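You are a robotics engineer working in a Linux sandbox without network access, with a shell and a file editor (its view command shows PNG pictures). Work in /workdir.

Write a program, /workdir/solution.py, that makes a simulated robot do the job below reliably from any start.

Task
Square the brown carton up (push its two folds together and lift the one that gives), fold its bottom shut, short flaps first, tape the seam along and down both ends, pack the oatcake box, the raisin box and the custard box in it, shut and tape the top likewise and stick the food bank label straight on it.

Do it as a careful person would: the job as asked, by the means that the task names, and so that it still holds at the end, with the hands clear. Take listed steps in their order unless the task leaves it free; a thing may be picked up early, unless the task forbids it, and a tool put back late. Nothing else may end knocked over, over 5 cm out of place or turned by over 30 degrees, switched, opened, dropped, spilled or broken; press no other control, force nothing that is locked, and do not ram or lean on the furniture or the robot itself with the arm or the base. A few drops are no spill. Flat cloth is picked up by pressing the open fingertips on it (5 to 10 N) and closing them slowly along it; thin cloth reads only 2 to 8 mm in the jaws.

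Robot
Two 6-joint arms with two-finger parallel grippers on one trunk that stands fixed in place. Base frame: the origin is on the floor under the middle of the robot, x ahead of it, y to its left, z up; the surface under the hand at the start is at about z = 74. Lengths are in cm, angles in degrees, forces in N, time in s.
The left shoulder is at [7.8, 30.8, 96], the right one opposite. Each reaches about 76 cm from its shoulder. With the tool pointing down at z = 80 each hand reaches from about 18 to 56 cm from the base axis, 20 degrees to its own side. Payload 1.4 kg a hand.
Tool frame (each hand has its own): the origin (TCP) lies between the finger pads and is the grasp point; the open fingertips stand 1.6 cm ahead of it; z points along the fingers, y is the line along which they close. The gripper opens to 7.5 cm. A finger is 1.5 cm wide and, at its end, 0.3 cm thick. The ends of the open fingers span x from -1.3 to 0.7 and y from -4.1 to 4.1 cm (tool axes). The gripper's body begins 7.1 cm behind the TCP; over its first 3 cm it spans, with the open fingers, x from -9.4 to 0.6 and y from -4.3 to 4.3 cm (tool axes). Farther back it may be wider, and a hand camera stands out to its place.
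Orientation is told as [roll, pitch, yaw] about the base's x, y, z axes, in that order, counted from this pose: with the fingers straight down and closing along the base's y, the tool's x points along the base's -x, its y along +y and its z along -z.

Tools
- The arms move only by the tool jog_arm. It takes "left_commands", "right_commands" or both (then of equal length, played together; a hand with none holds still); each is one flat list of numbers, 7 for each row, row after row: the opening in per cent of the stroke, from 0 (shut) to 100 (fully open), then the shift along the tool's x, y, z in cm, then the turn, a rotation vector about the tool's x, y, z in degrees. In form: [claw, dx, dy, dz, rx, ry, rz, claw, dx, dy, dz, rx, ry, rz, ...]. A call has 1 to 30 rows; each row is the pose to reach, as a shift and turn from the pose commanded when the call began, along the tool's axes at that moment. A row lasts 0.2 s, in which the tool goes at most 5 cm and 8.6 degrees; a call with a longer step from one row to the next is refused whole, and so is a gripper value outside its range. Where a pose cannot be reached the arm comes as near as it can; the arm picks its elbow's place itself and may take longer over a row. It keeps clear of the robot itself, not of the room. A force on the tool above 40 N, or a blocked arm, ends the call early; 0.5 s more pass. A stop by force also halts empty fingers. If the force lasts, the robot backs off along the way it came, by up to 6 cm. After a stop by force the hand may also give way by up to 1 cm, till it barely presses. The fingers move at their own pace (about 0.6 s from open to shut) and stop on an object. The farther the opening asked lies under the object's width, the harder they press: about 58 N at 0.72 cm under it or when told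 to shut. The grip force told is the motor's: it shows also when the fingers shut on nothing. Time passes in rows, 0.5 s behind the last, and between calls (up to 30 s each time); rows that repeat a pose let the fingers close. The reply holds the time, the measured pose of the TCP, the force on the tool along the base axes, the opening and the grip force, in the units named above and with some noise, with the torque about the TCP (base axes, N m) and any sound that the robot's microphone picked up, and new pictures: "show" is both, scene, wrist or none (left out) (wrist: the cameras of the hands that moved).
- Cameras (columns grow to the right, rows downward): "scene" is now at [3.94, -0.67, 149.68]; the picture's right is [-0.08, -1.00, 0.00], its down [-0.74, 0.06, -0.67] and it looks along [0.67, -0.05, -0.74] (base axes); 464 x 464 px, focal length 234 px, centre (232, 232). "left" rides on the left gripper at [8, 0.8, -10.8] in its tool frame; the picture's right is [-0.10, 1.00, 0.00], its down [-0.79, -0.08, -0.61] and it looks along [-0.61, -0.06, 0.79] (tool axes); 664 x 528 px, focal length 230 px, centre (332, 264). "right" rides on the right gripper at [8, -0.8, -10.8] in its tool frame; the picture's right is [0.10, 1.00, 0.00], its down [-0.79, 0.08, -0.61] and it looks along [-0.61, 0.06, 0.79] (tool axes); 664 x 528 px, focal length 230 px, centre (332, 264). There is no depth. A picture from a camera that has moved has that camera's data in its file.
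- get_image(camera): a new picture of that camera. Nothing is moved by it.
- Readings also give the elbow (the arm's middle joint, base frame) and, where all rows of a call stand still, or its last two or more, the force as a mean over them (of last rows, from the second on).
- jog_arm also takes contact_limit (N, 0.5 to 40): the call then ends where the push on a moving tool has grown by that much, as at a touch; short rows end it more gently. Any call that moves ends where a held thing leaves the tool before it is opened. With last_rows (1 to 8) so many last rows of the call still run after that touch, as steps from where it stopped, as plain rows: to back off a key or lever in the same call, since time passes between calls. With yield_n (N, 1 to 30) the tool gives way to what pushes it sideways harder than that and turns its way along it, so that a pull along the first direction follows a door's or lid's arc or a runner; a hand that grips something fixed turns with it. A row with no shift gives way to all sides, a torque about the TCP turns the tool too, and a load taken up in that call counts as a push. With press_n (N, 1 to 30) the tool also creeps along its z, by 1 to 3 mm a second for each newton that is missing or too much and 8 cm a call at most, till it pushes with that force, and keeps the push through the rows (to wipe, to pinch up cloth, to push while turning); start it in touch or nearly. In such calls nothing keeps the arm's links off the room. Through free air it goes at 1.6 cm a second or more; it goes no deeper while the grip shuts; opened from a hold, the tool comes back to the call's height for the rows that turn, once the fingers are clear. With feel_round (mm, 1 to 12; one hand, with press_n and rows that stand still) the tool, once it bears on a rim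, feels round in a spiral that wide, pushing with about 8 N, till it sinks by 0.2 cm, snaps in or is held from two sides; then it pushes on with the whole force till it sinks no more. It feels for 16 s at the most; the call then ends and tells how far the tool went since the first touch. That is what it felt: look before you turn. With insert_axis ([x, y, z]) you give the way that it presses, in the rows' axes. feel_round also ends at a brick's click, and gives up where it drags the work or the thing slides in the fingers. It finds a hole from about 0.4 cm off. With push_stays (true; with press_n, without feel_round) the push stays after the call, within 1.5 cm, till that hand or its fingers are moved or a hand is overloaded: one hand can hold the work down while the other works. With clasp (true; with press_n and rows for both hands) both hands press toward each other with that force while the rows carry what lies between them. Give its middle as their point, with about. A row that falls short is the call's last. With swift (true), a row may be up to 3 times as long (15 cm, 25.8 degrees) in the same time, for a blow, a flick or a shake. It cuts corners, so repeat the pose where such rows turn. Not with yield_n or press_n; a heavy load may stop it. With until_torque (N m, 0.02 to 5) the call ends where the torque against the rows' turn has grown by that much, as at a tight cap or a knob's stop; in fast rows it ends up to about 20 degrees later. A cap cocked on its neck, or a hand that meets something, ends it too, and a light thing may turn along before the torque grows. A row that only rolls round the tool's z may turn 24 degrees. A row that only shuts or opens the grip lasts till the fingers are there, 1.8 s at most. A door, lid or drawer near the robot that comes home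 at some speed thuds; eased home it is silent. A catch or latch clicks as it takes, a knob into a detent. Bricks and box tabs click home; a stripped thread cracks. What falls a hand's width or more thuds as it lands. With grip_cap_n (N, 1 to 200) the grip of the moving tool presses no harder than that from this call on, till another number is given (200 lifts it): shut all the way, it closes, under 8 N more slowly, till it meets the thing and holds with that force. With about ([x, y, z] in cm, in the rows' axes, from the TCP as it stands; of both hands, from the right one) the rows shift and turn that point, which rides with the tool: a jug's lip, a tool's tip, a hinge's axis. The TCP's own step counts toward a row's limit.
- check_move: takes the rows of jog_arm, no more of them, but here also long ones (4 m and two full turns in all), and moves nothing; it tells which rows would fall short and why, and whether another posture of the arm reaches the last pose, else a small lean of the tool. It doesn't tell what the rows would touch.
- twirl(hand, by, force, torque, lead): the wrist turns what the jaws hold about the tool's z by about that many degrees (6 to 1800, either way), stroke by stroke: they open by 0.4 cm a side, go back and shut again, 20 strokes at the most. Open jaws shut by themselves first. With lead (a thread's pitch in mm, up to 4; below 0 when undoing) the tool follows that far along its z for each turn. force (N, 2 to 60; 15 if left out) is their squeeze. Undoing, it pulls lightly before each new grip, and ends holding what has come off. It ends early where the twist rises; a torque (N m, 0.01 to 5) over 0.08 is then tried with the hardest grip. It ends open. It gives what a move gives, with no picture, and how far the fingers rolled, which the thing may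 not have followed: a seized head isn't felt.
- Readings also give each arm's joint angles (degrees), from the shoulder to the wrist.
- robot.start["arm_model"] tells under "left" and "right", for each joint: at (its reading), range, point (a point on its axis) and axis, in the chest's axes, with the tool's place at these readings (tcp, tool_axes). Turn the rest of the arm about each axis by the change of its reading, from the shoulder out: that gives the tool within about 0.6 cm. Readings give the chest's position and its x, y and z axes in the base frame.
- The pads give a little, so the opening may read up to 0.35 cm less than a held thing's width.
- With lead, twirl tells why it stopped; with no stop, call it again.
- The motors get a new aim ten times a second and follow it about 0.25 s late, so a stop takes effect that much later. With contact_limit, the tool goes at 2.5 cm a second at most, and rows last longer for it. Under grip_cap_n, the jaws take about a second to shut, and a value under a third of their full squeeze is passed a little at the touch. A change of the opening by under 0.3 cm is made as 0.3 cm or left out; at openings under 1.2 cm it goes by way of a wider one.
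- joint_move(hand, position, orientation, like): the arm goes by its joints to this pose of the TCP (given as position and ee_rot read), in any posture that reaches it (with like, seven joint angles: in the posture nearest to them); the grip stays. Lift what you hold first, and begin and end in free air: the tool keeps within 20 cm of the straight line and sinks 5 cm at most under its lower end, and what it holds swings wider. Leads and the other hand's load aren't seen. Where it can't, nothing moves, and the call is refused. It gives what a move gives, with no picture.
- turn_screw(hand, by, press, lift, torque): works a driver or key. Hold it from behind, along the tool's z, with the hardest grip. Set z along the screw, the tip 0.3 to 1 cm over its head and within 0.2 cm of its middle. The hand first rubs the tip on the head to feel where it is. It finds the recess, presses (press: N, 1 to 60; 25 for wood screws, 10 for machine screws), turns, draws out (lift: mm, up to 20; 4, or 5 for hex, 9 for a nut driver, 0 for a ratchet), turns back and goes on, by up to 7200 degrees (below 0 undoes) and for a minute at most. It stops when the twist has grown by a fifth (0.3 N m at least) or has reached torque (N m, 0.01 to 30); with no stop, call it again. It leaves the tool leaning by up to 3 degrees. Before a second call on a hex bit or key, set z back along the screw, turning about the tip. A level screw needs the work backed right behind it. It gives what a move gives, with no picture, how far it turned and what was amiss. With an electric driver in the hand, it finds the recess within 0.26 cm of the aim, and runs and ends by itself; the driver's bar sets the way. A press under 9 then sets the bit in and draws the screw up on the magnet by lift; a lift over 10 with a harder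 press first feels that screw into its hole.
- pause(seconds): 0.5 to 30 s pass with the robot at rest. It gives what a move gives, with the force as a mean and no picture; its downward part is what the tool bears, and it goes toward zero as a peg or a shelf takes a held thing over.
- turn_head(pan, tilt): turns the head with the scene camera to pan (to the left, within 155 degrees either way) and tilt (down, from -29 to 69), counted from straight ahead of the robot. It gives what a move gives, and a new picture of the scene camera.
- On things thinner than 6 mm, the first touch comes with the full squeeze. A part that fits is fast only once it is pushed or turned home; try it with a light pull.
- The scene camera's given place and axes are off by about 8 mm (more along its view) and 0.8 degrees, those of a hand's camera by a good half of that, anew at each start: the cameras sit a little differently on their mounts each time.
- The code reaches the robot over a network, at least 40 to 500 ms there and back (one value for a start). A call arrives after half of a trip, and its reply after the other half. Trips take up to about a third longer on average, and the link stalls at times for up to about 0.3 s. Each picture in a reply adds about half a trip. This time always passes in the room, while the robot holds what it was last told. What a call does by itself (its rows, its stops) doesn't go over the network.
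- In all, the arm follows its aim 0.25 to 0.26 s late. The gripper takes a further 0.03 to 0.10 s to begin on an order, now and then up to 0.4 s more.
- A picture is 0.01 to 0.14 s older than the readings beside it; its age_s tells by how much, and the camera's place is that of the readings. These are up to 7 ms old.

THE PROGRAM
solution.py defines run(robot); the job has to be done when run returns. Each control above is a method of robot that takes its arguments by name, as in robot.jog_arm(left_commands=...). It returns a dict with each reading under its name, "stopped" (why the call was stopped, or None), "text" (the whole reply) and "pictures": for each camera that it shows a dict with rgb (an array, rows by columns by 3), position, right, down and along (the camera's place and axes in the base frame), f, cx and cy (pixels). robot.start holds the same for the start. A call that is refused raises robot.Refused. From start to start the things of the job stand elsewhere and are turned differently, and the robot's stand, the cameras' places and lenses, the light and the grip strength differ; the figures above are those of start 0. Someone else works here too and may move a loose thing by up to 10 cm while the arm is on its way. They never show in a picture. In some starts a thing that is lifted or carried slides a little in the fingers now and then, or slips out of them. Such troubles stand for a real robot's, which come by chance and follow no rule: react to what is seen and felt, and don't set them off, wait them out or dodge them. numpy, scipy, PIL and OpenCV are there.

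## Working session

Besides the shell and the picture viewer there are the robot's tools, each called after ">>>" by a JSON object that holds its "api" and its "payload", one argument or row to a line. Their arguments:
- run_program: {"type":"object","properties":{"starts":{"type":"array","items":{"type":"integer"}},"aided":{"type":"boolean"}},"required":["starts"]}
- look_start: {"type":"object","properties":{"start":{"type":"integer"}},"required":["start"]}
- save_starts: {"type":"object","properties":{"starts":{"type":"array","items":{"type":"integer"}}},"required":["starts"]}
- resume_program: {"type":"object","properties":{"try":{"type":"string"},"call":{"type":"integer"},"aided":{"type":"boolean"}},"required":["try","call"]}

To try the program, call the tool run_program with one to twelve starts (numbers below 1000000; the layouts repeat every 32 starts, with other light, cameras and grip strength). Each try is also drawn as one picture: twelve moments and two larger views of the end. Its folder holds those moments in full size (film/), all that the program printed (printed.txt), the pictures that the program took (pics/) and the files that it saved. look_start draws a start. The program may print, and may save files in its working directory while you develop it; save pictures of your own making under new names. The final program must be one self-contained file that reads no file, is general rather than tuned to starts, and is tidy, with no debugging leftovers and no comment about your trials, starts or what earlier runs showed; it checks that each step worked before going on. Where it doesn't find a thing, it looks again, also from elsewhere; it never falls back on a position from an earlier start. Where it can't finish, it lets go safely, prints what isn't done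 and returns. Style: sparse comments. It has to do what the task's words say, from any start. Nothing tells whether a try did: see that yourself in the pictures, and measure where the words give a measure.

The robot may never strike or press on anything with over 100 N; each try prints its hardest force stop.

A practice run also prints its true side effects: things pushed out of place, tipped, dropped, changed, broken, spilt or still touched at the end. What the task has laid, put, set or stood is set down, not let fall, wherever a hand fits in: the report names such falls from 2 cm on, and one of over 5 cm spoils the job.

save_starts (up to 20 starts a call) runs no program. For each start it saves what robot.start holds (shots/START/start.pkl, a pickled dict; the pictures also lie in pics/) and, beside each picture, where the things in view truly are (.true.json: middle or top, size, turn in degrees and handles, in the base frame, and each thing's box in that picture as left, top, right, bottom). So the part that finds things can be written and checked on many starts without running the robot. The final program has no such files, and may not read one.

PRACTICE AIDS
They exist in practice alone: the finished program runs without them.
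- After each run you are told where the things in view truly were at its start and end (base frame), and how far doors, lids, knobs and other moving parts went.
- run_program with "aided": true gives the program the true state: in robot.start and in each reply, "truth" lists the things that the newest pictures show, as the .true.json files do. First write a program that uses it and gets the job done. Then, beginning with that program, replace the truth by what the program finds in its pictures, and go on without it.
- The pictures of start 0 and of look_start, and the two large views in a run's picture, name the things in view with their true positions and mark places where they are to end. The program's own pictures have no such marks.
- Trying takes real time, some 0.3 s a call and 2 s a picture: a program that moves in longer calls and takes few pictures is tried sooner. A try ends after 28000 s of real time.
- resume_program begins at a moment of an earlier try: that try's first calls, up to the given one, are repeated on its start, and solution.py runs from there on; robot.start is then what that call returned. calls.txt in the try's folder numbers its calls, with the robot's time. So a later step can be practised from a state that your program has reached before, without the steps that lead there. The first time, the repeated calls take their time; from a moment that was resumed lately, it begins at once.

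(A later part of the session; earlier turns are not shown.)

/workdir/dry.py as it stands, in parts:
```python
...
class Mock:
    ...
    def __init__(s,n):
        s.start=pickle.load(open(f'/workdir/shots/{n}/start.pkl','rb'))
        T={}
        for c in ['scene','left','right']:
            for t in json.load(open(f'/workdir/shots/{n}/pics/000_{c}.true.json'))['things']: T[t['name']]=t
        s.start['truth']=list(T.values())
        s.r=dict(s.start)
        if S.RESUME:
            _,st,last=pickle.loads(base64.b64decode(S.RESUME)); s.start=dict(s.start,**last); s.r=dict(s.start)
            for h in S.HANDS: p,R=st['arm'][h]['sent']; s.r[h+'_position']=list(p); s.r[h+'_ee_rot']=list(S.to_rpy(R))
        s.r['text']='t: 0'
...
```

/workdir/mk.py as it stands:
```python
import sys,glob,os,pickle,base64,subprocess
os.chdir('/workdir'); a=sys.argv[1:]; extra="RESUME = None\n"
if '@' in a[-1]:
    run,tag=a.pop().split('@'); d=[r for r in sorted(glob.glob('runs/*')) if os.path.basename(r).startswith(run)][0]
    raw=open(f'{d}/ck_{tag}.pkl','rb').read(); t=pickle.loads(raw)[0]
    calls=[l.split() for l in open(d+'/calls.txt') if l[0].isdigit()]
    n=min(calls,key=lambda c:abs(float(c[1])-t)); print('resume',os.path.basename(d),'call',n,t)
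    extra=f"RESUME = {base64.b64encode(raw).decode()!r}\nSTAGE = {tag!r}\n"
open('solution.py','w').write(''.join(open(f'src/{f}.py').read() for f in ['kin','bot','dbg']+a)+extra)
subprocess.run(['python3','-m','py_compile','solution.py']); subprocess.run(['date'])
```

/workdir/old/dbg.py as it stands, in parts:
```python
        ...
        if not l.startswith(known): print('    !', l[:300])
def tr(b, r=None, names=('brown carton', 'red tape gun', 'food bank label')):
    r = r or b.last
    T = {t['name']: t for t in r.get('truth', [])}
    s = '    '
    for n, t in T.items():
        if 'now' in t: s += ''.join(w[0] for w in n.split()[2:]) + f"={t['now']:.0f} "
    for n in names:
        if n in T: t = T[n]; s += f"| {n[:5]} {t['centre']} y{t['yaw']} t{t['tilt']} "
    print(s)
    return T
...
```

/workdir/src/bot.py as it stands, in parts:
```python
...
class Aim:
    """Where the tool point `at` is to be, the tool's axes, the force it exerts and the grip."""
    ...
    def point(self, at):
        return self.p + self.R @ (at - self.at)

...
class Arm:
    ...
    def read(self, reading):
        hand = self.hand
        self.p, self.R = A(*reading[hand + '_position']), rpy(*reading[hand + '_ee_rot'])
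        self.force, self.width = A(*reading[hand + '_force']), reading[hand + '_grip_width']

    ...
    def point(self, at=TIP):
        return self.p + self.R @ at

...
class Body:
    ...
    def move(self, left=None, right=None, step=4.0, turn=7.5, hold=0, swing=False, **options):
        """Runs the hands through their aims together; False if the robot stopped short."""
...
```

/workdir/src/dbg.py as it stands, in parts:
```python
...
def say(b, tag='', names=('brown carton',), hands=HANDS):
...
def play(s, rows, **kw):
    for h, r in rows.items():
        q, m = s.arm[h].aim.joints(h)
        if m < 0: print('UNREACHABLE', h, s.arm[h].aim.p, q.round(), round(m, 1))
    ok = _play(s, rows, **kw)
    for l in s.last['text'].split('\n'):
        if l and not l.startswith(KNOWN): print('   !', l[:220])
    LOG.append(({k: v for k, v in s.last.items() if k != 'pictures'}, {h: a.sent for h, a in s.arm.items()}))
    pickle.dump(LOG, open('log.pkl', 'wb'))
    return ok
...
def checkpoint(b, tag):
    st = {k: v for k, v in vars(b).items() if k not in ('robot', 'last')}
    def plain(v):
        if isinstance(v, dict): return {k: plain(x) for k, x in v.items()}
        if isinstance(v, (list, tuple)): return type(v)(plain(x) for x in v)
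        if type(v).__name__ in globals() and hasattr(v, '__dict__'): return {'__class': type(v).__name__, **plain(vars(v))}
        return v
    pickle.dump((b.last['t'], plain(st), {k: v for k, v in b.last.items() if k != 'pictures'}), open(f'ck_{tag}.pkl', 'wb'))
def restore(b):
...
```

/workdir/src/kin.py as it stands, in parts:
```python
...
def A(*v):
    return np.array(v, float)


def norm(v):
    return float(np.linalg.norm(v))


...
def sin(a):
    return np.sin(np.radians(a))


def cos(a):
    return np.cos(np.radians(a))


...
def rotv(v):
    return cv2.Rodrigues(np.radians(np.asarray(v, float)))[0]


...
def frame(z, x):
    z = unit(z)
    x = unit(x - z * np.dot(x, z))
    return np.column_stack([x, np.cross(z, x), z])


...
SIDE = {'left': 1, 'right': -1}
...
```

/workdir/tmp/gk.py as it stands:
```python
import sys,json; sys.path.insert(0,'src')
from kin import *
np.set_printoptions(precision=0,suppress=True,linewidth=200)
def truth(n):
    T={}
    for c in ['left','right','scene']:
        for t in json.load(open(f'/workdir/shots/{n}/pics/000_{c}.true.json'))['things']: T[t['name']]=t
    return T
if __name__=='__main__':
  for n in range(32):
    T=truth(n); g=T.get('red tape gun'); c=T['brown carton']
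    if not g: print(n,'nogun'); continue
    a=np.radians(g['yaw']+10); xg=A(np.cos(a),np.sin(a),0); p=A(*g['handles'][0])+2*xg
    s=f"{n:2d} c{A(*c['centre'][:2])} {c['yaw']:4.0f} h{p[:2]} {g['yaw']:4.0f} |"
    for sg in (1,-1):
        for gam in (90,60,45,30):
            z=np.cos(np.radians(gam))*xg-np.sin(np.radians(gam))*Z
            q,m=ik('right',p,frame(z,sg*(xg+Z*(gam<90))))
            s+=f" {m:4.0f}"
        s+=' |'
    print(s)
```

```bash
cd /workdir && cat > tmp/lay.py <<'E'
import sys,json,pickle; sys.path.insert(0,'tmp'); sys.path.insert(0,'src')
from gk import *
import cv2
def rect(c,yaw,L,W):
    u=A(cos(yaw),sin(yaw)); v=A(-u[1],u[0]); c=A(*c[:2])
    return np.array([c+u*L/2*a+v*W/2*b for a,b in((1,1),(1,-1),(-1,-1),(-1,1))])
S=2.2
def px(P): P=np.asarray(P); return np.stack([(55-P[...,1])*S,(100-P[...,0])*S],-1)
ims=[]
for n in range(32):
    T=truth(n); st=pickle.load(open(f'shots/{n}/start.pkl','rb')); p=st['pictures']['scene']
    v,u=np.mgrid[0:int(90*S),0:int(135*S)]
    P=np.stack([100-v/S,55-u/S,0*u+74.],-1)-A(*p['position'])
    d=P@A(*p['along']); mx=(P@A(*p['right']))/d*p['f']+p['cx']; my=(P@A(*p['down']))/d*p['f']+p['cy']
    im=cv2.remap(np.ascontiguousarray(p['rgb'][...,::-1]),mx.astype('f4'),my.astype('f4'),cv2.INTER_LINEAR)
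    for k,t in T.items():
        if k in('oatcake box','raisin box','custard box','label feeder','food bank label','red tape gun'):
            cv2.polylines(im,[px(rect(t['centre'],t['yaw'],*t['size'][:2])).astype('i4')],True,(0,255,0),1)
    c=T['brown carton']; cc=A(*c['centre'][:2])+7.5*A(cos(c['yaw']),sin(c['yaw']))
    cv2.polylines(im,[px(rect(cc,c['yaw'],37,25)).astype('i4')],True,(0,0,255),1)
    cv2.drawMarker(im,tuple(px(A(40,0)).astype(int)),(255,0,0),cv2.MARKER_CROSS,8)
    cv2.putText(im,str(n),(3,15),0,.5,(0,255,255),2); ims.append(im)
for k in range(2):
    cv2.imwrite(f'tmp/lay{k}.png',np.vstack([np.hstack(ims[k*16+i*4:k*16+i*4+4]) for i in range(4)]))
E
python3 tmp/lay.py
```

```text
Traceback (most recent call last):
  File "/workdir/tmp/lay.py", line 19, in <module>
    c=T['brown carton']; cc=A(*c['centre'][:2])+7.5*A(cos(c['yaw']),sin(c['yaw']))
      ~^^^^^^^^^^^^^^^^
KeyError: 'brown carton'
```

View /workdir/tmp/lay0.png

```text
The path /workdir/tmp/lay0.png does not exist. Please provide a valid path.
```

View /workdir/tmp/lay1.png

```text
The path /workdir/tmp/lay1.png does not exist. Please provide a valid path.
```

```bash
cd /workdir && python3 - <<'E'
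s=open('tmp/lay.py').read()
s=s.replace("c=T['brown carton']; cc=","c=T.get('brown carton') or dict(centre=[0,0,0],yaw=0); cc=")
open('tmp/lay.py','w').write(s)
E
python3 tmp/lay.py
```

```text
(no output)
```

View /workdir/tmp/lay0.png

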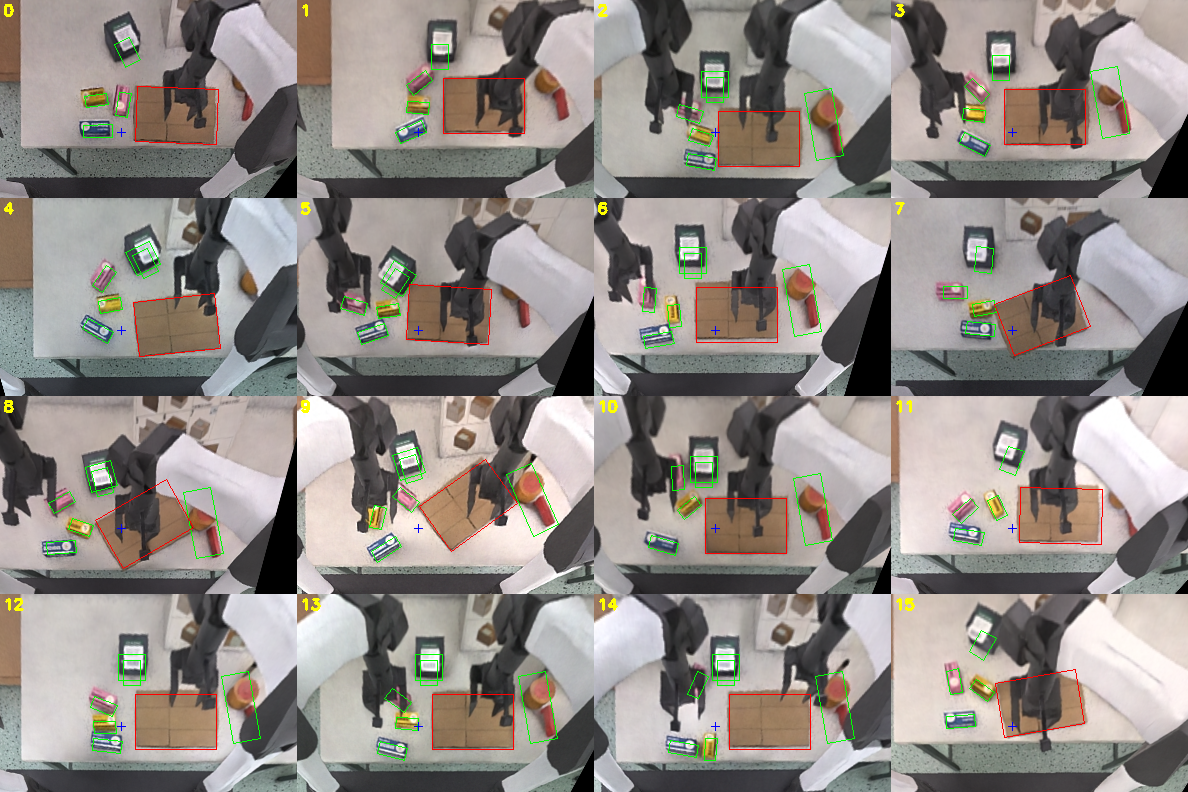

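View /workdir/tmp/lay1.png

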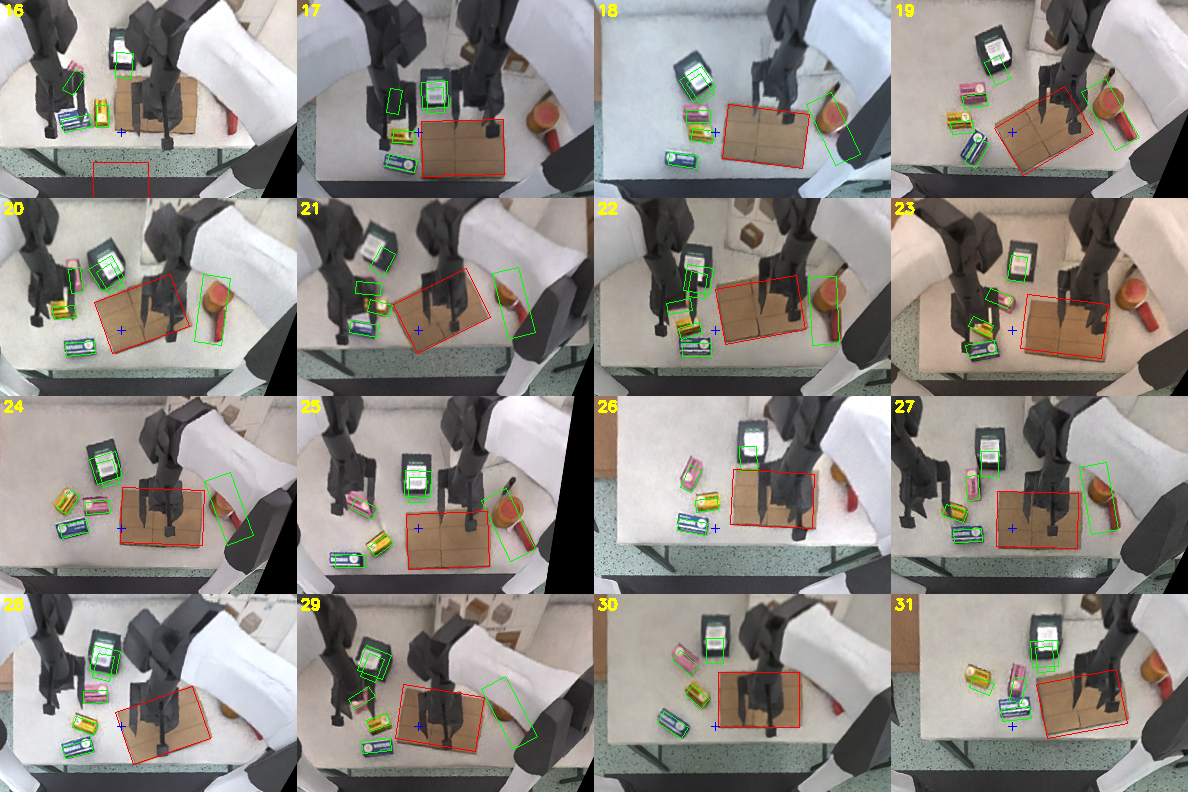

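```bash
cd /workdir && cat > src/exp15.py <<'E'
def run(robot):
    b = Body(robot); restore(b)
    def hand(h, c, beta, yaw, out=0, f=0):
        a, s = 32, SIDE[h]
        W = rotv(Z * yaw); n = -s * Y; d = A(sin(beta), 0, cos(beta))
        R = W @ frame(n * cos(a) + d * sin(a), s * (d * cos(a) - n * sin(a)))
        return Aim(c - W @ n * (11.5 + out), R, f=W @ n * f + Z * (f > 0) * 0.75, grip=100)
    both = lambda *a, **k: (hand('left', *a, **k), hand('right', *a, **k))
    w = b.w
    c = A(48, -7.5, 87)
    for k in range(3):
        c = c + A(-1.2, 0, 0.9)
        b.move(*both(c, 110, -3, w, 8), step=1, show='scene'); say(b, 'shift')
    for beta in range(114, 150, 4):
        b.move(*both(c, beta, -3, w, 8), step=1, turn=2, show='both' if beta in (122, 134) else 'scene'); say(b, beta)
        print(b.left.R.T @ b.left.aim.R @ Z * 57, b.right.R.T @ b.right.aim.R @ Z * 57)
        if norm(b.left.point() - b.right.point()) < 21: break
E
python3 mk.py exp15 030@lift
```

```text
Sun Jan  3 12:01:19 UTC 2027
resume 030_start3 call ['48', '177.0', 's', 'jog_arm'] 177.0
```

>>> {"api": "resume_program", "payload": {
  "try": "030_start3",
  "call": 48,
  "aided": true
}}

```text
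start 3: the program ran to its end; ended at 187 s after 7 calls; force stops 0; side effects: wj carton right is still touched; wj carton left is still touched; wj carton right bottom is still touched; picture: runs/032_start3/film.png
truly, at the start (base frame, cm): brown carton middle [47.0, -7.5, 74.2], turned -90.0 degrees; oatcake box middle [34.4, 17.0, 76.0], turned 64.0 degrees; brown carton inside top [42.5, -7.5, 81.8], turned -90.0 degrees; raisin box middle [47.7, 17.2, 75.8], turned 84.0 degrees; custard box middle [58.7, 15.9, 76.1], turned -134.0 degrees; food bank label middle [69.0, 5.0, 81.5], turned -90.0 degrees; brown carton front bottom flap middle [38.1, -7.5, 74.2], turned to 0.0 degrees (shut 90.0, open 0.0); brown carton back bottom flap middle [38.1, -22.5, 75.1], turned to 0.0 degrees (shut 90.0, open 0.0); brown carton left bottom flap middle [38.5, -4.0, 74.8], turned to 0.0 degrees (shut 90.0, open 0.0); brown carton back wall middle [47.0, -22.5, 75.1], turned to 178.0 degrees (shut 90.0, open 0.0); brown carton left wall middle [47.0, -4.0, 74.8], turned to 2.0 degrees (shut 90.0, open 0.0); brown carton front top flap middle [55.9, -7.5, 74.2], turned to 0.0 degrees (shut 90.0, open 0.0); brown carton left top flap middle [55.5, -4.0, 74.8], turned to 0.0 degrees (shut 90.0, open 0.0); brown carton back top flap middle [55.9, -22.5, 75.1], turned to 0.0 degrees (shut 90.0, open 0.0); red tape gun middle [53.4, -44.6, 76.9], turned 10.0 degrees
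truly, at the end (base frame, cm): brown carton middle [41.9, -6.8, 84.5], turned -66.0 degrees; oatcake box middle [34.4, 17.0, 76.0], turned 64.0 degrees; brown carton inside top [41.6, -3.8, 92.8], turned -66.0 degrees; custard box middle [58.7, 15.9, 76.1], turned -134.0 degrees; food bank label middle [69.0, 5.0, 82.8], turned -90.0 degrees; brown carton left wall middle [42.0, 2.6, 87.2], turned to 58.1 degrees (shut 90.0, open 0.0); brown carton left bottom flap middle [35.0, 1.3, 91.9], turned to -0.1 degrees (shut 90.0, open 0.0); brown carton right bottom flap middle [43.6, -18.0, 99.0], turned to 1.4 degrees (shut 90.0, open 0.0); brown carton right wall middle [50.5, -16.8, 94.3], turned to 58.1 degrees (shut 90.0, open 0.0); brown carton left top flap middle [48.9, 3.8, 82.5], turned to 1.3 degrees (shut 90.0, open 0.0); brown carton front bottom flap middle [34.7, -8.2, 89.4], turned to 0.0 degrees (shut 90.0, open 0.0); brown carton back wall middle [50.6, -7.4, 97.1], turned to 121.9 degrees (shut 90.0, open 0.0); brown carton back bottom flap middle [43.3, -8.7, 102.0], turned to -0.7 degrees (shut 90.0, open 0.0); brown carton right top flap middle [57.4, -15.4, 89.6], turned to -0.0 degrees (shut 90.0, open 0.0); brown carton front top flap middle [49.2, -5.4, 79.6], turned to 1.7 degrees (shut 90.0, open 0.0); brown carton back top flap middle [57.8, -6.0, 92.1], turned to 0.0 degrees (shut 90.0, open 0.0)
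truly, parts that move: brown carton front bottom flap turns from 90 (shut) to 0 (open) degrees: 0 at the start, 0 to 0 on the way, 0 at the end; brown carton back bottom flap turns from 90 (shut) to 0 (open) degrees: 0 at the start, -0.7 to 0 on the way, -0.7 at the end; brown carton left bottom flap turns from 90 (shut) to 0 (open) degrees: 0 at the start, -0.1 to 0 on the way, -0.1 at the end; brown carton back wall turns from 90 (shut) to 0 (open) degrees: 178 at the start, 89.2 to 178 on the way, 121.9 at the end; brown carton left wall turns from 90 (shut) to 0 (open) degrees: 2 at the start, 2 to 90.8 on the way, 58.1 at the end; brown carton front top flap turns from 90 (shut) to 0 (open) degrees: 0 at the start, 0 to 1.7 on the way, 1.7 at the end; brown carton left top flap turns from 90 (shut) to 0 (open) degrees: 0 at the start, -0.4 to 1.3 on the way, 1.3 at the end; brown carton back top flap turns from 90 (shut) to 0 (open) degrees: 0 at the start, 0 to 0 on the way, 0 at the end
[shift] t178 L[46.9 3.8 87.6] e[-0.5 -0.5 -0.3] F[ 3 7 -6] R[ 46.1 -19.2 87.9] e[-0.1 -0.  0. ] F[ 3 -6 -3] bbf=-1 bw=91 ltf=1 lw=89 rbf=1 rw=89 |brown [45.6, -7.4, 79.4] y-92 t5
[shift] t180 L[45.7 3.8 88.4] e[-0.5 -0.5 -0.4] F[ 1 7 -4] R[ 44.9 -19.3 88.8] e[-0.1 -0.1 -0. ] F[ 5 -6 -5] bbf=-1 bw=91 ltf=1 lw=89 rbf=1 rw=89 |brown [44.4, -7.4, 80.2] y-92 t5
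[shift] t181 L[44.5 3.7 89.3] e[-0.5 -0.5 -0.4] F[ 3 8 -4] R[ 43.7 -19.3 89.7] e[-0.1 -0.1 0. ] F[ 5 -7 -4] bbf=-1 bw=91 ltf=1 lw=89 rbf=1 rw=89 |brown [43.2, -7.5, 81.2] y-92 t5
[114] t182 L[44.3 3.6 89.2] e[-0.7 -0.6 -0.5] F[-2 8 -7] R[ 44. -19.4 89.5] e[ 0.2 -0.2 -0.2] F[ 0 -6 -2] bbf=-1 bw=92 ltf=1 lw=88 rbf=1 rw=88 |brown [42.4, -7.5, 81.0] y-91 t10
[ 1.9  0.9 57. ] [ 0.1 -0.1 57. ]
[118] t184 L[44.3 3.7 89.1] e[-0.7 -0.5 -0.6] F[-3 6 -6] R[ 43.9 -19.4 89.6] e[ 0.1 -0.2 -0.1] F[ 0 -7 -2] bbf=-1 bw=92 ltf=1 lw=88 rbf=1 rw=88 |brown [41.8, -7.4, 81.0] y-91 t14
[ 1.6  1.1 57. ] [ 0.3 -0.1 57. ]
[122] t185 L[44.3 3.7 89.1] e[-0.7 -0.6 -0.6] F[-1 7 -4] R[ 44. -19.4 89.5] e[ 0.2 -0.2 -0.2] F[ 3 -8 -3] bbf=-1 bw=93 ltf=1 lw=87 rbf=1 rw=87 |brown [41.2, -7.4, 81.1] y-90 t18
[ 1.4  1.2 57. ] [ 0.1 -0.3 57. ]
[126] t187 L[43.5 2.4 89.7] e[-1.5 -1.8 -0. ] F[-1 1 -4] R[ 43.5 -18.3 89.5] e[-0.3 0.9 -0.2] F[ 1 -3 -3] bbf=-1 bw=119 ltf=1 lw=61 rbf=1 rw=61 |brown [42.6, -6.7, 84.2] y-68 t35
[ 4.6  1.8 56.8] [-1.5  0.8 57. ]
```

```bash
cd /workdir && cat > src/exp15.py <<'E'
def run(robot):
    b = Body(robot); restore(b)
    def hand(h, c, beta, yaw, out=0, f=0):
        a, s = 32, SIDE[h]
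        W = rotv(Z * yaw); n = -s * Y; d = A(sin(beta), 0, cos(beta))
        R = W @ frame(n * cos(a) + d * sin(a), s * (d * cos(a) - n * sin(a)))
        up = A(-cos(beta - 17), 0, sin(beta - 17))
        return Aim(c - W @ n * (11.5 + out), R, f=W @ (n * f - s * up * 2.5 * (f > 0)) + Z * (f > 0) * 0.75, grip=100)
    both = lambda *a, **k: (hand('left', *a, **k), hand('right', *a, **k))
    w, F = b.w, 15
    c, c2 = A(46, -7.5, 88), A(43, -7, 90.5)
    b.move(*both(c, 110, -3, w, F), step=1, show='scene'); say(b, 'firm')
    for k in range(1, 7):
        t = min(1, k / 3)
        b.move(*both(c * (1 - t) + c2 * t, 110 + k * 85 / 6, -3, w, F), step=1, turn=3.5, show='scene'); say(b, k)
        if norm(b.left.point() - b.right.point()) < 21: return
    b.move(*both(c2 - Z * 3.8, 195, -3, w, F), step=1, show='scene'); say(b, 'down')
    checkpoint(b, 'down')
    b.move(*both(c2 - Z * 3.8, 195, -3, w, 0), step=1)
    b.move(*both(c2 - Z * 3.8, 190, -3, 5, 0), step=1, show='scene'); say(b, 'off')
    checkpoint(b, 'stand')
E
python3 mk.py exp15 030@lift; python3 dry.py 3 | grep -E "MARGIN|UNREACH"
```

```text
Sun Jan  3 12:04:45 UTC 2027
resume 030_start3 call ['48', '177.0', 's', 'jog_arm'] 177.0
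MARGIN end t 180.0
```

>>> {"api": "resume_program", "payload": {
  "try": "030_start3",
  "call": 48,
  "aided": true
}}

```text
start 3: the program ran to its end; ended at 181 s after 2 calls; force stops 0; side effects: wj carton right is still touched; wj carton left is still touched; wj carton right bottom is still touched; wj carton front bottom is still touched; picture: runs/033_start3/film.png
truly, at the start (base frame, cm): brown carton middle [47.0, -7.5, 74.2], turned -90.0 degrees; oatcake box middle [34.4, 17.0, 76.0], turned 64.0 degrees; brown carton inside top [42.5, -7.5, 81.8], turned -90.0 degrees; raisin box middle [47.7, 17.2, 75.8], turned 84.0 degrees; custard box middle [58.7, 15.9, 76.1], turned -134.0 degrees; food bank label middle [69.0, 5.0, 81.5], turned -90.0 degrees; brown carton front bottom flap middle [38.1, -7.5, 74.2], turned to 0.0 degrees (shut 90.0, open 0.0); brown carton back bottom flap middle [38.1, -22.5, 75.1], turned to 0.0 degrees (shut 90.0, open 0.0); brown carton left bottom flap middle [38.5, -4.0, 74.8], turned to 0.0 degrees (shut 90.0, open 0.0); brown carton back wall middle [47.0, -22.5, 75.1], turned to 178.0 degrees (shut 90.0, open 0.0); brown carton left wall middle [47.0, -4.0, 74.8], turned to 2.0 degrees (shut 90.0, open 0.0); brown carton front top flap middle [55.9, -7.5, 74.2], turned to 0.0 degrees (shut 90.0, open 0.0); brown carton left top flap middle [55.5, -4.0, 74.8], turned to 0.0 degrees (shut 90.0, open 0.0); brown carton back top flap middle [55.9, -22.5, 75.1], turned to 0.0 degrees (shut 90.0, open 0.0); red tape gun middle [53.4, -44.6, 76.9], turned 10.0 degrees
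truly, at the end (base frame, cm): brown carton middle [44.1, -5.8, 81.1], turned -67.0 degrees; oatcake box middle [34.4, 17.0, 76.0], turned 64.0 degrees; brown carton inside top [38.5, -3.0, 87.4], turned -67.0 degrees; raisin box middle [47.7, 17.2, 75.8], turned 84.0 degrees; custard box middle [58.7, 15.9, 76.1], turned -134.0 degrees; food bank label middle [69.0, 5.0, 82.8], turned -90.0 degrees; brown carton right bottom flap middle [40.1, -17.1, 95.8], turned to 1.3 degrees (shut 90.0, open 0.0); brown carton left wall middle [41.0, 2.3, 82.0], turned to 50.1 degrees (shut 90.0, open 0.0); brown carton right wall middle [48.0, -14.1, 95.4], turned to 50.1 degrees (shut 90.0, open 0.0); brown carton left bottom flap middle [33.1, -0.8, 82.4], turned to -0.0 degrees (shut 90.0, open 0.0); brown carton back bottom flap middle [36.6, -9.1, 96.8], turned to -0.7 degrees (shut 90.0, open 0.0); brown carton back wall middle [44.9, -5.9, 96.3], turned to 129.9 degrees (shut 90.0, open 0.0); brown carton left top flap middle [48.9, 5.4, 81.7], turned to 1.1 degrees (shut 90.0, open 0.0); brown carton front bottom flap middle [35.8, -9.0, 81.5], turned to 0.0 degrees (shut 90.0, open 0.0); brown carton back top flap middle [53.1, -2.7, 96.0], turned to 0.0 degrees (shut 90.0, open 0.0); brown carton right top flap middle [55.9, -11.0, 95.0], turned to -0.0 degrees (shut 90.0, open 0.0)
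truly, parts that move: brown carton front bottom flap turns from 90 (shut) to 0 (open) degrees: 0 at the start, 0 to 0 on the way, 0 at the end; brown carton back bottom flap turns from 90 (shut) to 0 (open) degrees: 0 at the start, -0.7 to 0 on the way, -0.7 at the end; brown carton left bottom flap turns from 90 (shut) to 0 (open) degrees: 0 at the start, -0.1 to 0 on the way, -0 at the end; brown carton back wall turns from 90 (shut) to 0 (open) degrees: 178 at the start, 91 to 178 on the way, 129.9 at the end; brown carton left wall turns from 90 (shut) to 0 (open) degrees: 2 at the start, 2 to 89.1 on the way, 50.1 at the end; brown carton front top flap turns from 90 (shut) to 0 (open) degrees: 0 at the start, 0 to 2.9 on the way, 1 at the end; brown carton left top flap turns from 90 (shut) to 0 (open) degrees: 0 at the start, 0 to 1.3 on the way, 1.1 at the end; brown carton back top flap turns from 90 (shut) to 0 (open) degrees: 0 at the start, 0 to 0 on the way, 0 at the end
[firm] t178 L[44.2 3.5 84.5] e[-2.4 -0.8 -3.5] F[ 2 12 -8] R[ 45.2 -18.6 90.1] e[-0.2 0.6 2.1] F[ 3 -11  1] bbf=-1 bw=108 ftf=3 ltf=1 lw=72 rbf=1 rw=72 |brown [43.0, -6.9, 78.9] y-89 t19
[1] t180 L[40.5 0. 88.1] e[-5.1 -4.3 -0.8] F[-2 1 -3] R[ 43.2 -16.6 90.2] e[-1.2 2.5 1.4] F[ 2 0 -3] bbf=-1 bw=130 ftf=1 ltf=1 lw=50 rbf=1 rw=50 |brown [44.1, -5.8, 81.2] y-67 t37
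```

```bash
cd /workdir && sed -i 's/n \* f - s \* up \* 2.5/n * f + s * up * 1.8/; s/w, F = b.w, 15/w, F = b.w, 10/' src/exp15.py && python3 mk.py exp15 030@lift
```

```text
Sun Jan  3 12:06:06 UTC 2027
resume 030_start3 call ['48', '177.0', 's', 'jog_arm'] 177.0
```

>>> {"api": "resume_program", "payload": {
  "try": "030_start3",
  "call": 48,
  "aided": true
}}

```text
start 3: the program ran to its end; ended at 183 s after 3 calls; force stops 0; side effects: wj carton right is still touched; wj carton left is still touched; wj carton right bottom is still touched; picture: runs/034_start3/film.png
truly, at the start (base frame, cm): brown carton middle [47.0, -7.5, 74.2], turned -90.0 degrees; oatcake box middle [34.4, 17.0, 76.0], turned 64.0 degrees; brown carton inside top [42.5, -7.5, 81.8], turned -90.0 degrees; raisin box middle [47.7, 17.2, 75.8], turned 84.0 degrees; custard box middle [58.7, 15.9, 76.1], turned -134.0 degrees; food bank label middle [69.0, 5.0, 81.5], turned -90.0 degrees; brown carton front bottom flap middle [38.1, -7.5, 74.2], turned to 0.0 degrees (shut 90.0, open 0.0); brown carton back bottom flap middle [38.1, -22.5, 75.1], turned to 0.0 degrees (shut 90.0, open 0.0); brown carton left bottom flap middle [38.5, -4.0, 74.8], turned to 0.0 degrees (shut 90.0, open 0.0); brown carton back wall middle [47.0, -22.5, 75.1], turned to 178.0 degrees (shut 90.0, open 0.0); brown carton left wall middle [47.0, -4.0, 74.8], turned to 2.0 degrees (shut 90.0, open 0.0); brown carton front top flap middle [55.9, -7.5, 74.2], turned to 0.0 degrees (shut 90.0, open 0.0); brown carton left top flap middle [55.5, -4.0, 74.8], turned to 0.0 degrees (shut 90.0, open 0.0); brown carton back top flap middle [55.9, -22.5, 75.1], turned to 0.0 degrees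 (shut 90.0, open 0.0); red tape gun middle [53.4, -44.6, 76.9], turned 10.0 degrees
truly, at the end (base frame, cm): brown carton middle [43.4, -7.6, 80.2], turned -93.0 degrees; oatcake box middle [34.4, 17.0, 76.0], turned 64.0 degrees; raisin box middle [47.7, 17.2, 75.8], turned 84.0 degrees; custard box middle [58.7, 15.9, 76.1], turned -134.0 degrees; food bank label middle [69.0, 5.0, 82.8], turned -90.0 degrees; brown carton left wall middle [43.8, 1.6, 94.0], turned to 123.2 degrees (shut 90.0, open 0.0); brown carton right wall middle [42.9, -17.1, 81.8], turned to 123.2 degrees (shut 90.0, open 0.0); brown carton left bottom flap middle [35.3, 1.9, 94.0], turned to -0.1 degrees (shut 90.0, open 0.0); brown carton left top flap middle [52.3, 1.1, 94.0], turned to 1.3 degrees (shut 90.0, open 0.0); brown carton right bottom flap middle [34.5, -16.7, 81.8], turned to 1.3 degrees (shut 90.0, open 0.0); brown carton back wall middle [43.4, -7.9, 95.5], turned to 56.8 degrees (shut 90.0, open 0.0); brown carton right top flap middle [51.4, -17.5, 81.8], turned to 0.4 degrees (shut 90.0, open 0.0); brown carton back bottom flap middle [34.5, -7.5, 95.6], turned to -0.6 degrees (shut 90.0, open 0.0); brown carton back top flap middle [52.2, -8.3, 95.5], turned to 0.0 degrees (shut 90.0, open 0.0); brown carton front bottom flap middle [34.5, -7.3, 80.3], turned to 1.1 degrees (shut 90.0, open 0.0); brown carton front top flap middle [52.2, -8.1, 80.3], turned to 1.1 degrees (shut 90.0, open 0.0)
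truly, parts that move: brown carton front bottom flap turns from 90 (shut) to 0 (open) degrees: 0 at the start, 0 to 1.1 on the way, 1.1 at the end; brown carton back bottom flap turns from 90 (shut) to 0 (open) degrees: 0 at the start, -0.7 to 0 on the way, -0.6 at the end; brown carton left bottom flap turns from 90 (shut) to 0 (open) degrees: 0 at the start, -0.1 to 0 on the way, -0.1 at the end; brown carton back wall turns from 90 (shut) to 0 (open) degrees: 178 at the start, 56.8 to 178 on the way, 56.8 at the end; brown carton left wall turns from 90 (shut) to 0 (open) degrees: 2 at the start, 2 to 123.2 on the way, 123.2 at the end; brown carton front top flap turns from 90 (shut) to 0 (open) degrees: 0 at the start, 0 to 1.1 on the way, 1.1 at the end; brown carton left top flap turns from 90 (shut) to 0 (open) degrees: 0 at the start, 0 to 1.3 on the way, 1.3 at the end; brown carton back top flap turns from 90 (shut) to 0 (open) degrees: 0 at the start, 0 to 0 on the way, 0 at the end
[firm] t179 L[46.4 3.6 88.8] e[-0.2 -0.6 0.8] F[ 3 9 -4] R[ 45.2 -19.3 87.6] e[-0.2 -0.1 -0.4] F[ 2 -9 -5] bbf=-1 bw=86 ltf=1 lw=94 rbf=1 rw=94 |brown [45.1, -7.7, 79.9] y-93 t4
[1] t181 L[45.5 2.3 92.4] e[-0.1 -2.1 3.6] F[-2 6 -4] R[ 43.6 -18.3 87.8] e[-0.8 0.8 -1. ] F[ 0 -3 -3] bbf=-1 bw=65 fbf=1 ftf=1 ltf=1 lw=115 rbf=1 rw=115 |brown [44.1, -7.5, 79.2] y-94 t27
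[2] t183 L[44.9 1.6 94. ] e[ 0.3 -3.  4.3] F[ 0 3 -2] R[ 42. -17.5 88.9] e[-1.3 1.3 -0.8] F[ 0 -2 -5] bbf=-1 bw=57 fbf=1 ftf=1 ltf=1 lw=123 rbf=1 rw=123 |brown [43.4, -7.7, 80.2] y-93 t34
```

```bash
cd /workdir && cat runs/025*/printed.txt runs/026*/printed.txt; cat src/exp11.py; python3 - <<'E'
import sys; sys.path.insert(0,'tmp')
from gk import *
for k,t in truth(27).items():
    if 'now' not in t: print(k,t.get('centre'),t.get('yaw'),t.get('handles'))
E
cat src/gunlib.py | head -60; grep -l -i "gun\|G=" src/exp*.py
```

```text
   ! left hand out of reach, approached as far as the arm can: row 11 (row 11: the arm would meet the other arm; short by 1.0 cm and 3.0 degrees)
[over] t3 L[37.4 1.2 86.2] e[0. 0. 0.] F[0 0 1] R[ 43. -15.2 88.9] e[0. 0. 0.] F[-5 -2 0] bw=178 lw=2 |brown [47.0, -7.5, 74.2] y-90 t0
   ! left hand out of reach, approached as far as the arm can: row 16 (row 16: the arm would meet the robot's body; short by 0.4 cm and 1.0 degrees)
[down] t7 L[32.7 -8.5 75.8] e[0. 0. 0.] F[-1 6 3] R[ 48.2 -17.2 77.2] e[0. 0. 0.] F[-5 -1 2] bw=178 lw=2 |brown [47.0, -7.5, 74.2] y-90 t0
   ! left hand out of reach, approached as far as the arm can: row 1 (row 1: the arm would meet the robot's body; short by 0.3 cm and 1.0 degrees)
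   ! the left wrist leant on something, up to 6 N
[hold] t8 L[32.7 -8.6 75.8] e[0. 0. 0.] F[0 4 3] R[ 48.1 -17.2 77. ] e[0. 0. 0.] F[-1 0 0] bw=178 lw=2 |brown [47.0, -7.5, 74.2] y-90 t0
[edge] t10 L[35.8 -9.3 74.6] e[-0.1 -0.3 0.1] F[-2 4 3] R[ 48.1 -17.2 77. ] e[0. 0. 0.] F[1 1 2] bw=178 lw=2
[edge2] t12 L[38.6 -9.3 74.7] e[-0.2 -0.3 0.1] F[-3 4 3] R[ 48.1 -17.2 77. ] e[0. 0. 0.] F[-2 0 1] bw=178 lw=2
[near] t15 L[35.2 -9.2 74.5] e[-0.1 -0.2 -0.4] F[-2 5 2] R[ 48.1 -17.2 77. ] e[0. 0. 0.] F[-1 0 2] bw=178 lw=2
[steady] t18 L[35.4 -8.6 74.5] e[ 0.  0.4 -0.4] F[ 0 -2 -2] R[ 48.1 -17.2 77. ] e[0. 0. 0.] F[0 0 1] bw=178 lw=2
[in] t20 L[38.5 -8.9 75.3] e[0.2 0.1 0.4] F[-1 4 3] R[ 48.1 -17.2 77. ] e[0. 0. 0.] F[-1 0 1] bw=178 lw=2
[near] t23 L[35.6 -8.9 75.1] e[0.2 0.1 0. ] F[-1 3 0] R[ 48.1 -17.2 77. ] e[0. 0. 0.] F[0 0 1] bw=178 lw=2
[steady] t25 L[35.3 -9. 75.2] e[-0. -0. 0.] F[0 4 2] R[ 48.1 -17.2 77. ] e[0. 0. 0.] F[-1 1 0] bw=178 lw=2
[in] t26 L[38.5 -9. 75.4] e[0.2 0. 0.3] F[-2 6 2] R[ 48.1 -17.2 77. ] e[0. 0. 0.] F[0 0 1] bw=178 lw=2
[near] t29 L[35.6 -9.2 74.8] e[ 0.3 -0.2 0.1] F[ 0 -4 0] R[ 48.1 -17.2 77. ] e[0. 0. 0.] F[0 0 2] bw=178 lw=2
[steady] t32 L[35.4 -9.2 74.6] e[ 0. -0.2 -0.1] F[-2 5 3] R[ 48.1 -17.2 77. ] e[0. 0. 0.] F[0 1 1] bw=178 lw=2
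[in] t34 L[38.5 -9.1 75. ] e[ 0.3 -0.1 0.3] F[-3 7 3] R[ 48.1 -17.2 77. ] e[0. 0. 0.] F[-1 1 1] bw=178 lw=2
[pin] t37 L[38.5 -9. 74.3] e[-0.  0. -0.6] F[-7 5 20] R[ 48.1 -17.2 77. ] e[0. 0. 0.] F[0 0 1] bw=178 lw=2
[down] t42 L[38.5 -9. 74.3] e[ 0.  0. -0.6] F[-5 3 19] R[ 36.5 -36.2 74.7] e[-0.4 -0.3 1. ] F[-4 1 7] bw=178 lw=2
[touch] t45 L[38.5 -9. 74.3] e[ 0.  0. -0.6] F[-6 2 19] R[ 36.9 -33.2 74.7] e[ 0. -0.9 -0.3] F[ 2 -5 2] bw=178 lw=2
[3] t46 L[38.5 -8.9 74.3] e[ 0.  0.1 -0.6] F[-5 3 20] R[ 36.6 -32.9 75.7] e[-0.3 0.3 0.3] F[-1 -1 -1] bw=176 lw=4
[10] t47 L[38.5 -8.9 74.3] e[ 0.  0.1 -0.6] F[-5 2 19] R[ 36.4 -32.6 76.9] e[-0.5 0.4 -0.4] F[ 3 -6 -4] bbf=-2 bw=172 lw=8
[20] t49 L[38.5 -8.9 74.3] e[ 0.  0.1 -0.6] F[-5 3 18] R[ 36.4 -32.  79.4] e[-0.5 0.3 -0.4] F[ 4 -8 -4] bbf=-2 bw=162 lw=18
[30] t50 L[38.5 -8.9 74.3] e[ 0.  0.1 -0.6] F[-5 2 20] R[ 36.5 -30.8 82. ] e[-0.4 0.4 -0.2] F[ 2 -6 -1] bbf=-2 bw=151 lw=29
[45] t52 L[38.5 -8.9 74.3] e[ 0.  0.1 -0.6] F[-5 2 19] R[ 36.5 -27.8 85.6] e[-0.4 1.  0.4] F[ 3 -8 -2] bbf=-2 bw=133 fbf=1 lw=47
[60] t54 L[38.5 -8.9 74.3] e[ 0.  0.1 -0.6] F[-6 3 20] R[ 36.6 -24.4 88. ] e[-0.3 1.3 0.3] F[ 4 -5 -1] bbf=-2 bw=116 fbf=2 lw=64 rbf=1 rw=64 |brown [50.3, -8.1, 74.3] y-94 t2
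[off] t58 L[38.5 -8.9 74.3] e[ 0.  0.1 -0.6] F[-4 4 19] R[ 36.5 -37.4 77.3] e[-0.4 -0.2 -0.4] F[-3 4 2] bbf=-1 bw=160 lw=20 rbf=1 rw=20 |brown [50.3, -8.1, 74.2] y-94 t0
[off] t60 L[35.4 -8.4 76.2] e[-0.2 0.6 -0.8] F[ 1 -3 -3] R[ 36.5 -37.4 77.3] e[-0.4 -0.2 -0.4] F[-2 3 2] bbf=-1 bw=160 lw=20 rbf=1 rw=20 |brown [50.3, -8.1, 74.2] y-94 t0
[0.  0.7 0.7]
[75] t51 L[38.7 -8.8 74.3] e[ 0.2 0.2 -0.6] F[-5 3 20] R[ 38.2 -21.1 88.8] e[-0.8 1. -1.1] F[ 3 -3 -1] bbf=-1 bw=103 fbf=2 lw=77 |brown [50.5, -7.8, 74.3] y-93 t2
[90] t53 L[38.7 -8.8 74.3] e[ 0.2 0.2 -0.6] F[-4 2 19] R[ 38.1 -17.2 89.1] e[-0.9 1. -1.3] F[-1 -4 -1] bbf=-1 bw=88 fbf=1 ltf=1 lw=92 rbf=7 |brown [50.5, -7.8, 74.2] y-93 t1
[off] t56 L[38.7 -8.8 74.3] e[ 0.2 0.2 -0.6] F[-3 4 20] R[ 38.7 -31.6 83.3] e[-0.3 -0.1 -0.4] F[-6 4 0] bbf=-1 bw=146 ltf=-1 lw=34 rbf=1 |brown [50.5, -7.8, 74.2] y-93 t0
[110] t61 L[38.7 -8.8 74.3] e[ 0.2 0.2 -0.6] F[-5 3 20] R[ 38.3 -11.9 88. ] e[-0.7 1.2 -1.4] F[-6 -4 -1] bbf=-1 bw=65 ltf=4 lw=115 rbf=6 |brown [50.5, -7.8, 74.6] y-93 t2
[off] t64 L[38.7 -8.8 74.3] e[ 0.2 0.2 -0.6] F[-4 4 19] R[ 38.6 -27.9 87. ] e[-0.4 -0.1 -0.6] F[-6 3 0] bbf=-1 bw=127 ltf=-1 lw=53 rbf=1 |brown [50.5, -7.8, 74.2] y-93 t0
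[125] t70 L[38.7 -8.8 74.3] e[ 0.2 0.2 -0.6] F[-5 2 20] R[38.2 -8.6 86.3] e[-0.8 1.1 -1.3] F[-4 -8 2] bbf=-1 btf=-1 bw=48 fbf=-1 ltf=4 lw=132 rbf=4 rw=132 |brown [50.5, -7.8, 74.9] y-93 t3
[off] t73 L[38.7 -8.8 74.3] e[ 0.2 0.2 -0.6] F[-4 2 18] R[ 38.9 -24.5 88.8] e[-0.1 -0.2 -0.7] F[-3 2 0] bbf=-1 btf=-1 bw=107 ltf=-2 lw=73 rbf=2 rw=73 |brown [50.5, -7.8, 74.2] y-93 t0
   ! right hand out of reach, approached as far as the arm can: row 5 (row 5: the arm would meet the other arm; short by 0.9 cm and 1.0 degrees)
[off] t81 L[38.7 -8.8 74.3] e[ 0.2 0.2 -0.6] F[-4 2 18] R[ 39. -23.1 89.4] e[ 0.  1.4 -0.9] F[-1 1 -1] bbf=-1 btf=-1 bw=98 ltf=-2 lw=82 rbf=1 rw=82 |brown [50.5, -7.8, 74.2] y-93 t0
[off] t83 L[35.3 -8.3 77.1] e[-0.2 0.7 -0.7] F[ 1 -1 -2] R[ 39. -23.2 89.4] e[ 0.  1.3 -0.9] F[-1 1 -1] bbf=-1 btf=-1 bw=100 ltf=-2 lw=80 rbf=1 |brown [50.5, -7.8, 74.2] y-93 t0
def run(robot):
    b = Body(robot); restore(b)
    x, y, zl, zr = b.v
    xr = 39.0
    def R(th, out=0, f=0):
        tilt = np.interp(th, [0, 30, 90, 140], [48, 45, 15, -5])
        up = np.interp(th, [0, 20, 60], [0, 0.8, 1.6])
        M = rotv([tilt, 0, 0]) @ lean(0, 10)
        at = TIP + A(0, 0.35 * up, -up)
        return Aim((xr, y + 15 * (1 - cos(th)) - out, zr + 15 * sin(th) + 0.7 * sin(th)), M, at, f=(0, f, -f * th / 130), grip=0)
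    print(b.right.R @ Y)
    b.move(right=R(0, 0.5)); 
    b.move(right=[R(t, 0, 6) for t in (3, 10, 20, 30, 45, 60, 75)], step=1.2); say(b, 75)
    for top in (90, 110, 125, 140):
        if not b.move(right=[R(t, 0, 6) for t in (top - 15, top)], step=1.2, show='scene'): break
        say(b, top)
        b.move(right=[R(t, 1) for t in (top - 15, top - 30, top - 45, top - 55)], step=1.5); say(b, 'off')
        b.move(right=[R(t, 0, 3) for t in (top - 45, top - 30, top - 15)], step=1.5)
    b.move(right=[R(t, 1) for t in (top - 30, top - 45, top - 55)] + [R(top - 55, 5)], step=1.5); say(b, 'off')
    b.move(b.left.aim.but((-3, 0, 3), f=(0, 0, 0)), step=1, show='scene'); say(b, 'off')
    checkpoint(b, 'square')
brown carton [43.8, -4.0, 74.2] -91.0 None
oatcake box [36.5, 20.0, 76.0] -87.0 None
brown carton inside None -91.0 None
raisin box [46.7, 25.9, 75.8] 72.0 None
custard box [58.1, 17.8, 76.1] 4.0 None
food bank label [69.0, 10.0, 81.5] -90.0 None
red tape gun [53.4, -39.6, 76.9] 10.0 [[44.5, -42.9, 76.9]]
TIP = 1.6
def tip(h, p, R, f=(0, 0, 0), c=0, dy=0):
    return (*loaded(h, A(*p) - TIP * R[:, 2] - dy * R[:, 1], R, A(*f), A(*p)), c)
L = lambda p, R, f=(0, 0, 0), c=0, dy=0: tip('left', p, R, f, c, dy)
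GAM = np.radians(60)
GT = frame(A(np.cos(GAM), 0, -np.sin(GAM)), A(1, 0, 1))
ROLLER = A(20.5, -7.3, 0)
def gun(p, lean, f=(0, 0, 0), w=4.5, yaw=0):
    G = rotv([0, 0, yaw]) @ rotv([-lean, 0, 0]) @ np.column_stack([-Z, -Y, -X])
    t = A(*p) - G @ ROLLER
    R = G @ GT
    t, R = loaded('right', t, R, A(0, 0, w), t + G @ A(8, 0, 0))
    return (*loaded('right', t, R, A(*f), A(*p)), 0)
def say(b, tag):
    p, R = b.pose('right')
    print(tag, p + R @ GT.T @ ROLLER, b.force('right'), b.last['right_grip_width'], [l[:200] for l in b.last['text'].split('\n') if not l.startswith(('t:', 'left_', 'right_', 'chest', 'head', 'left joints', 'right joints'))], end=''); tr(b)
src/exp10.py
src/exp13.py
src/exp14.py
src/exp4.py
src/exp5.py
src/exp7.py
src/exp8.py
src/exp9.py
```

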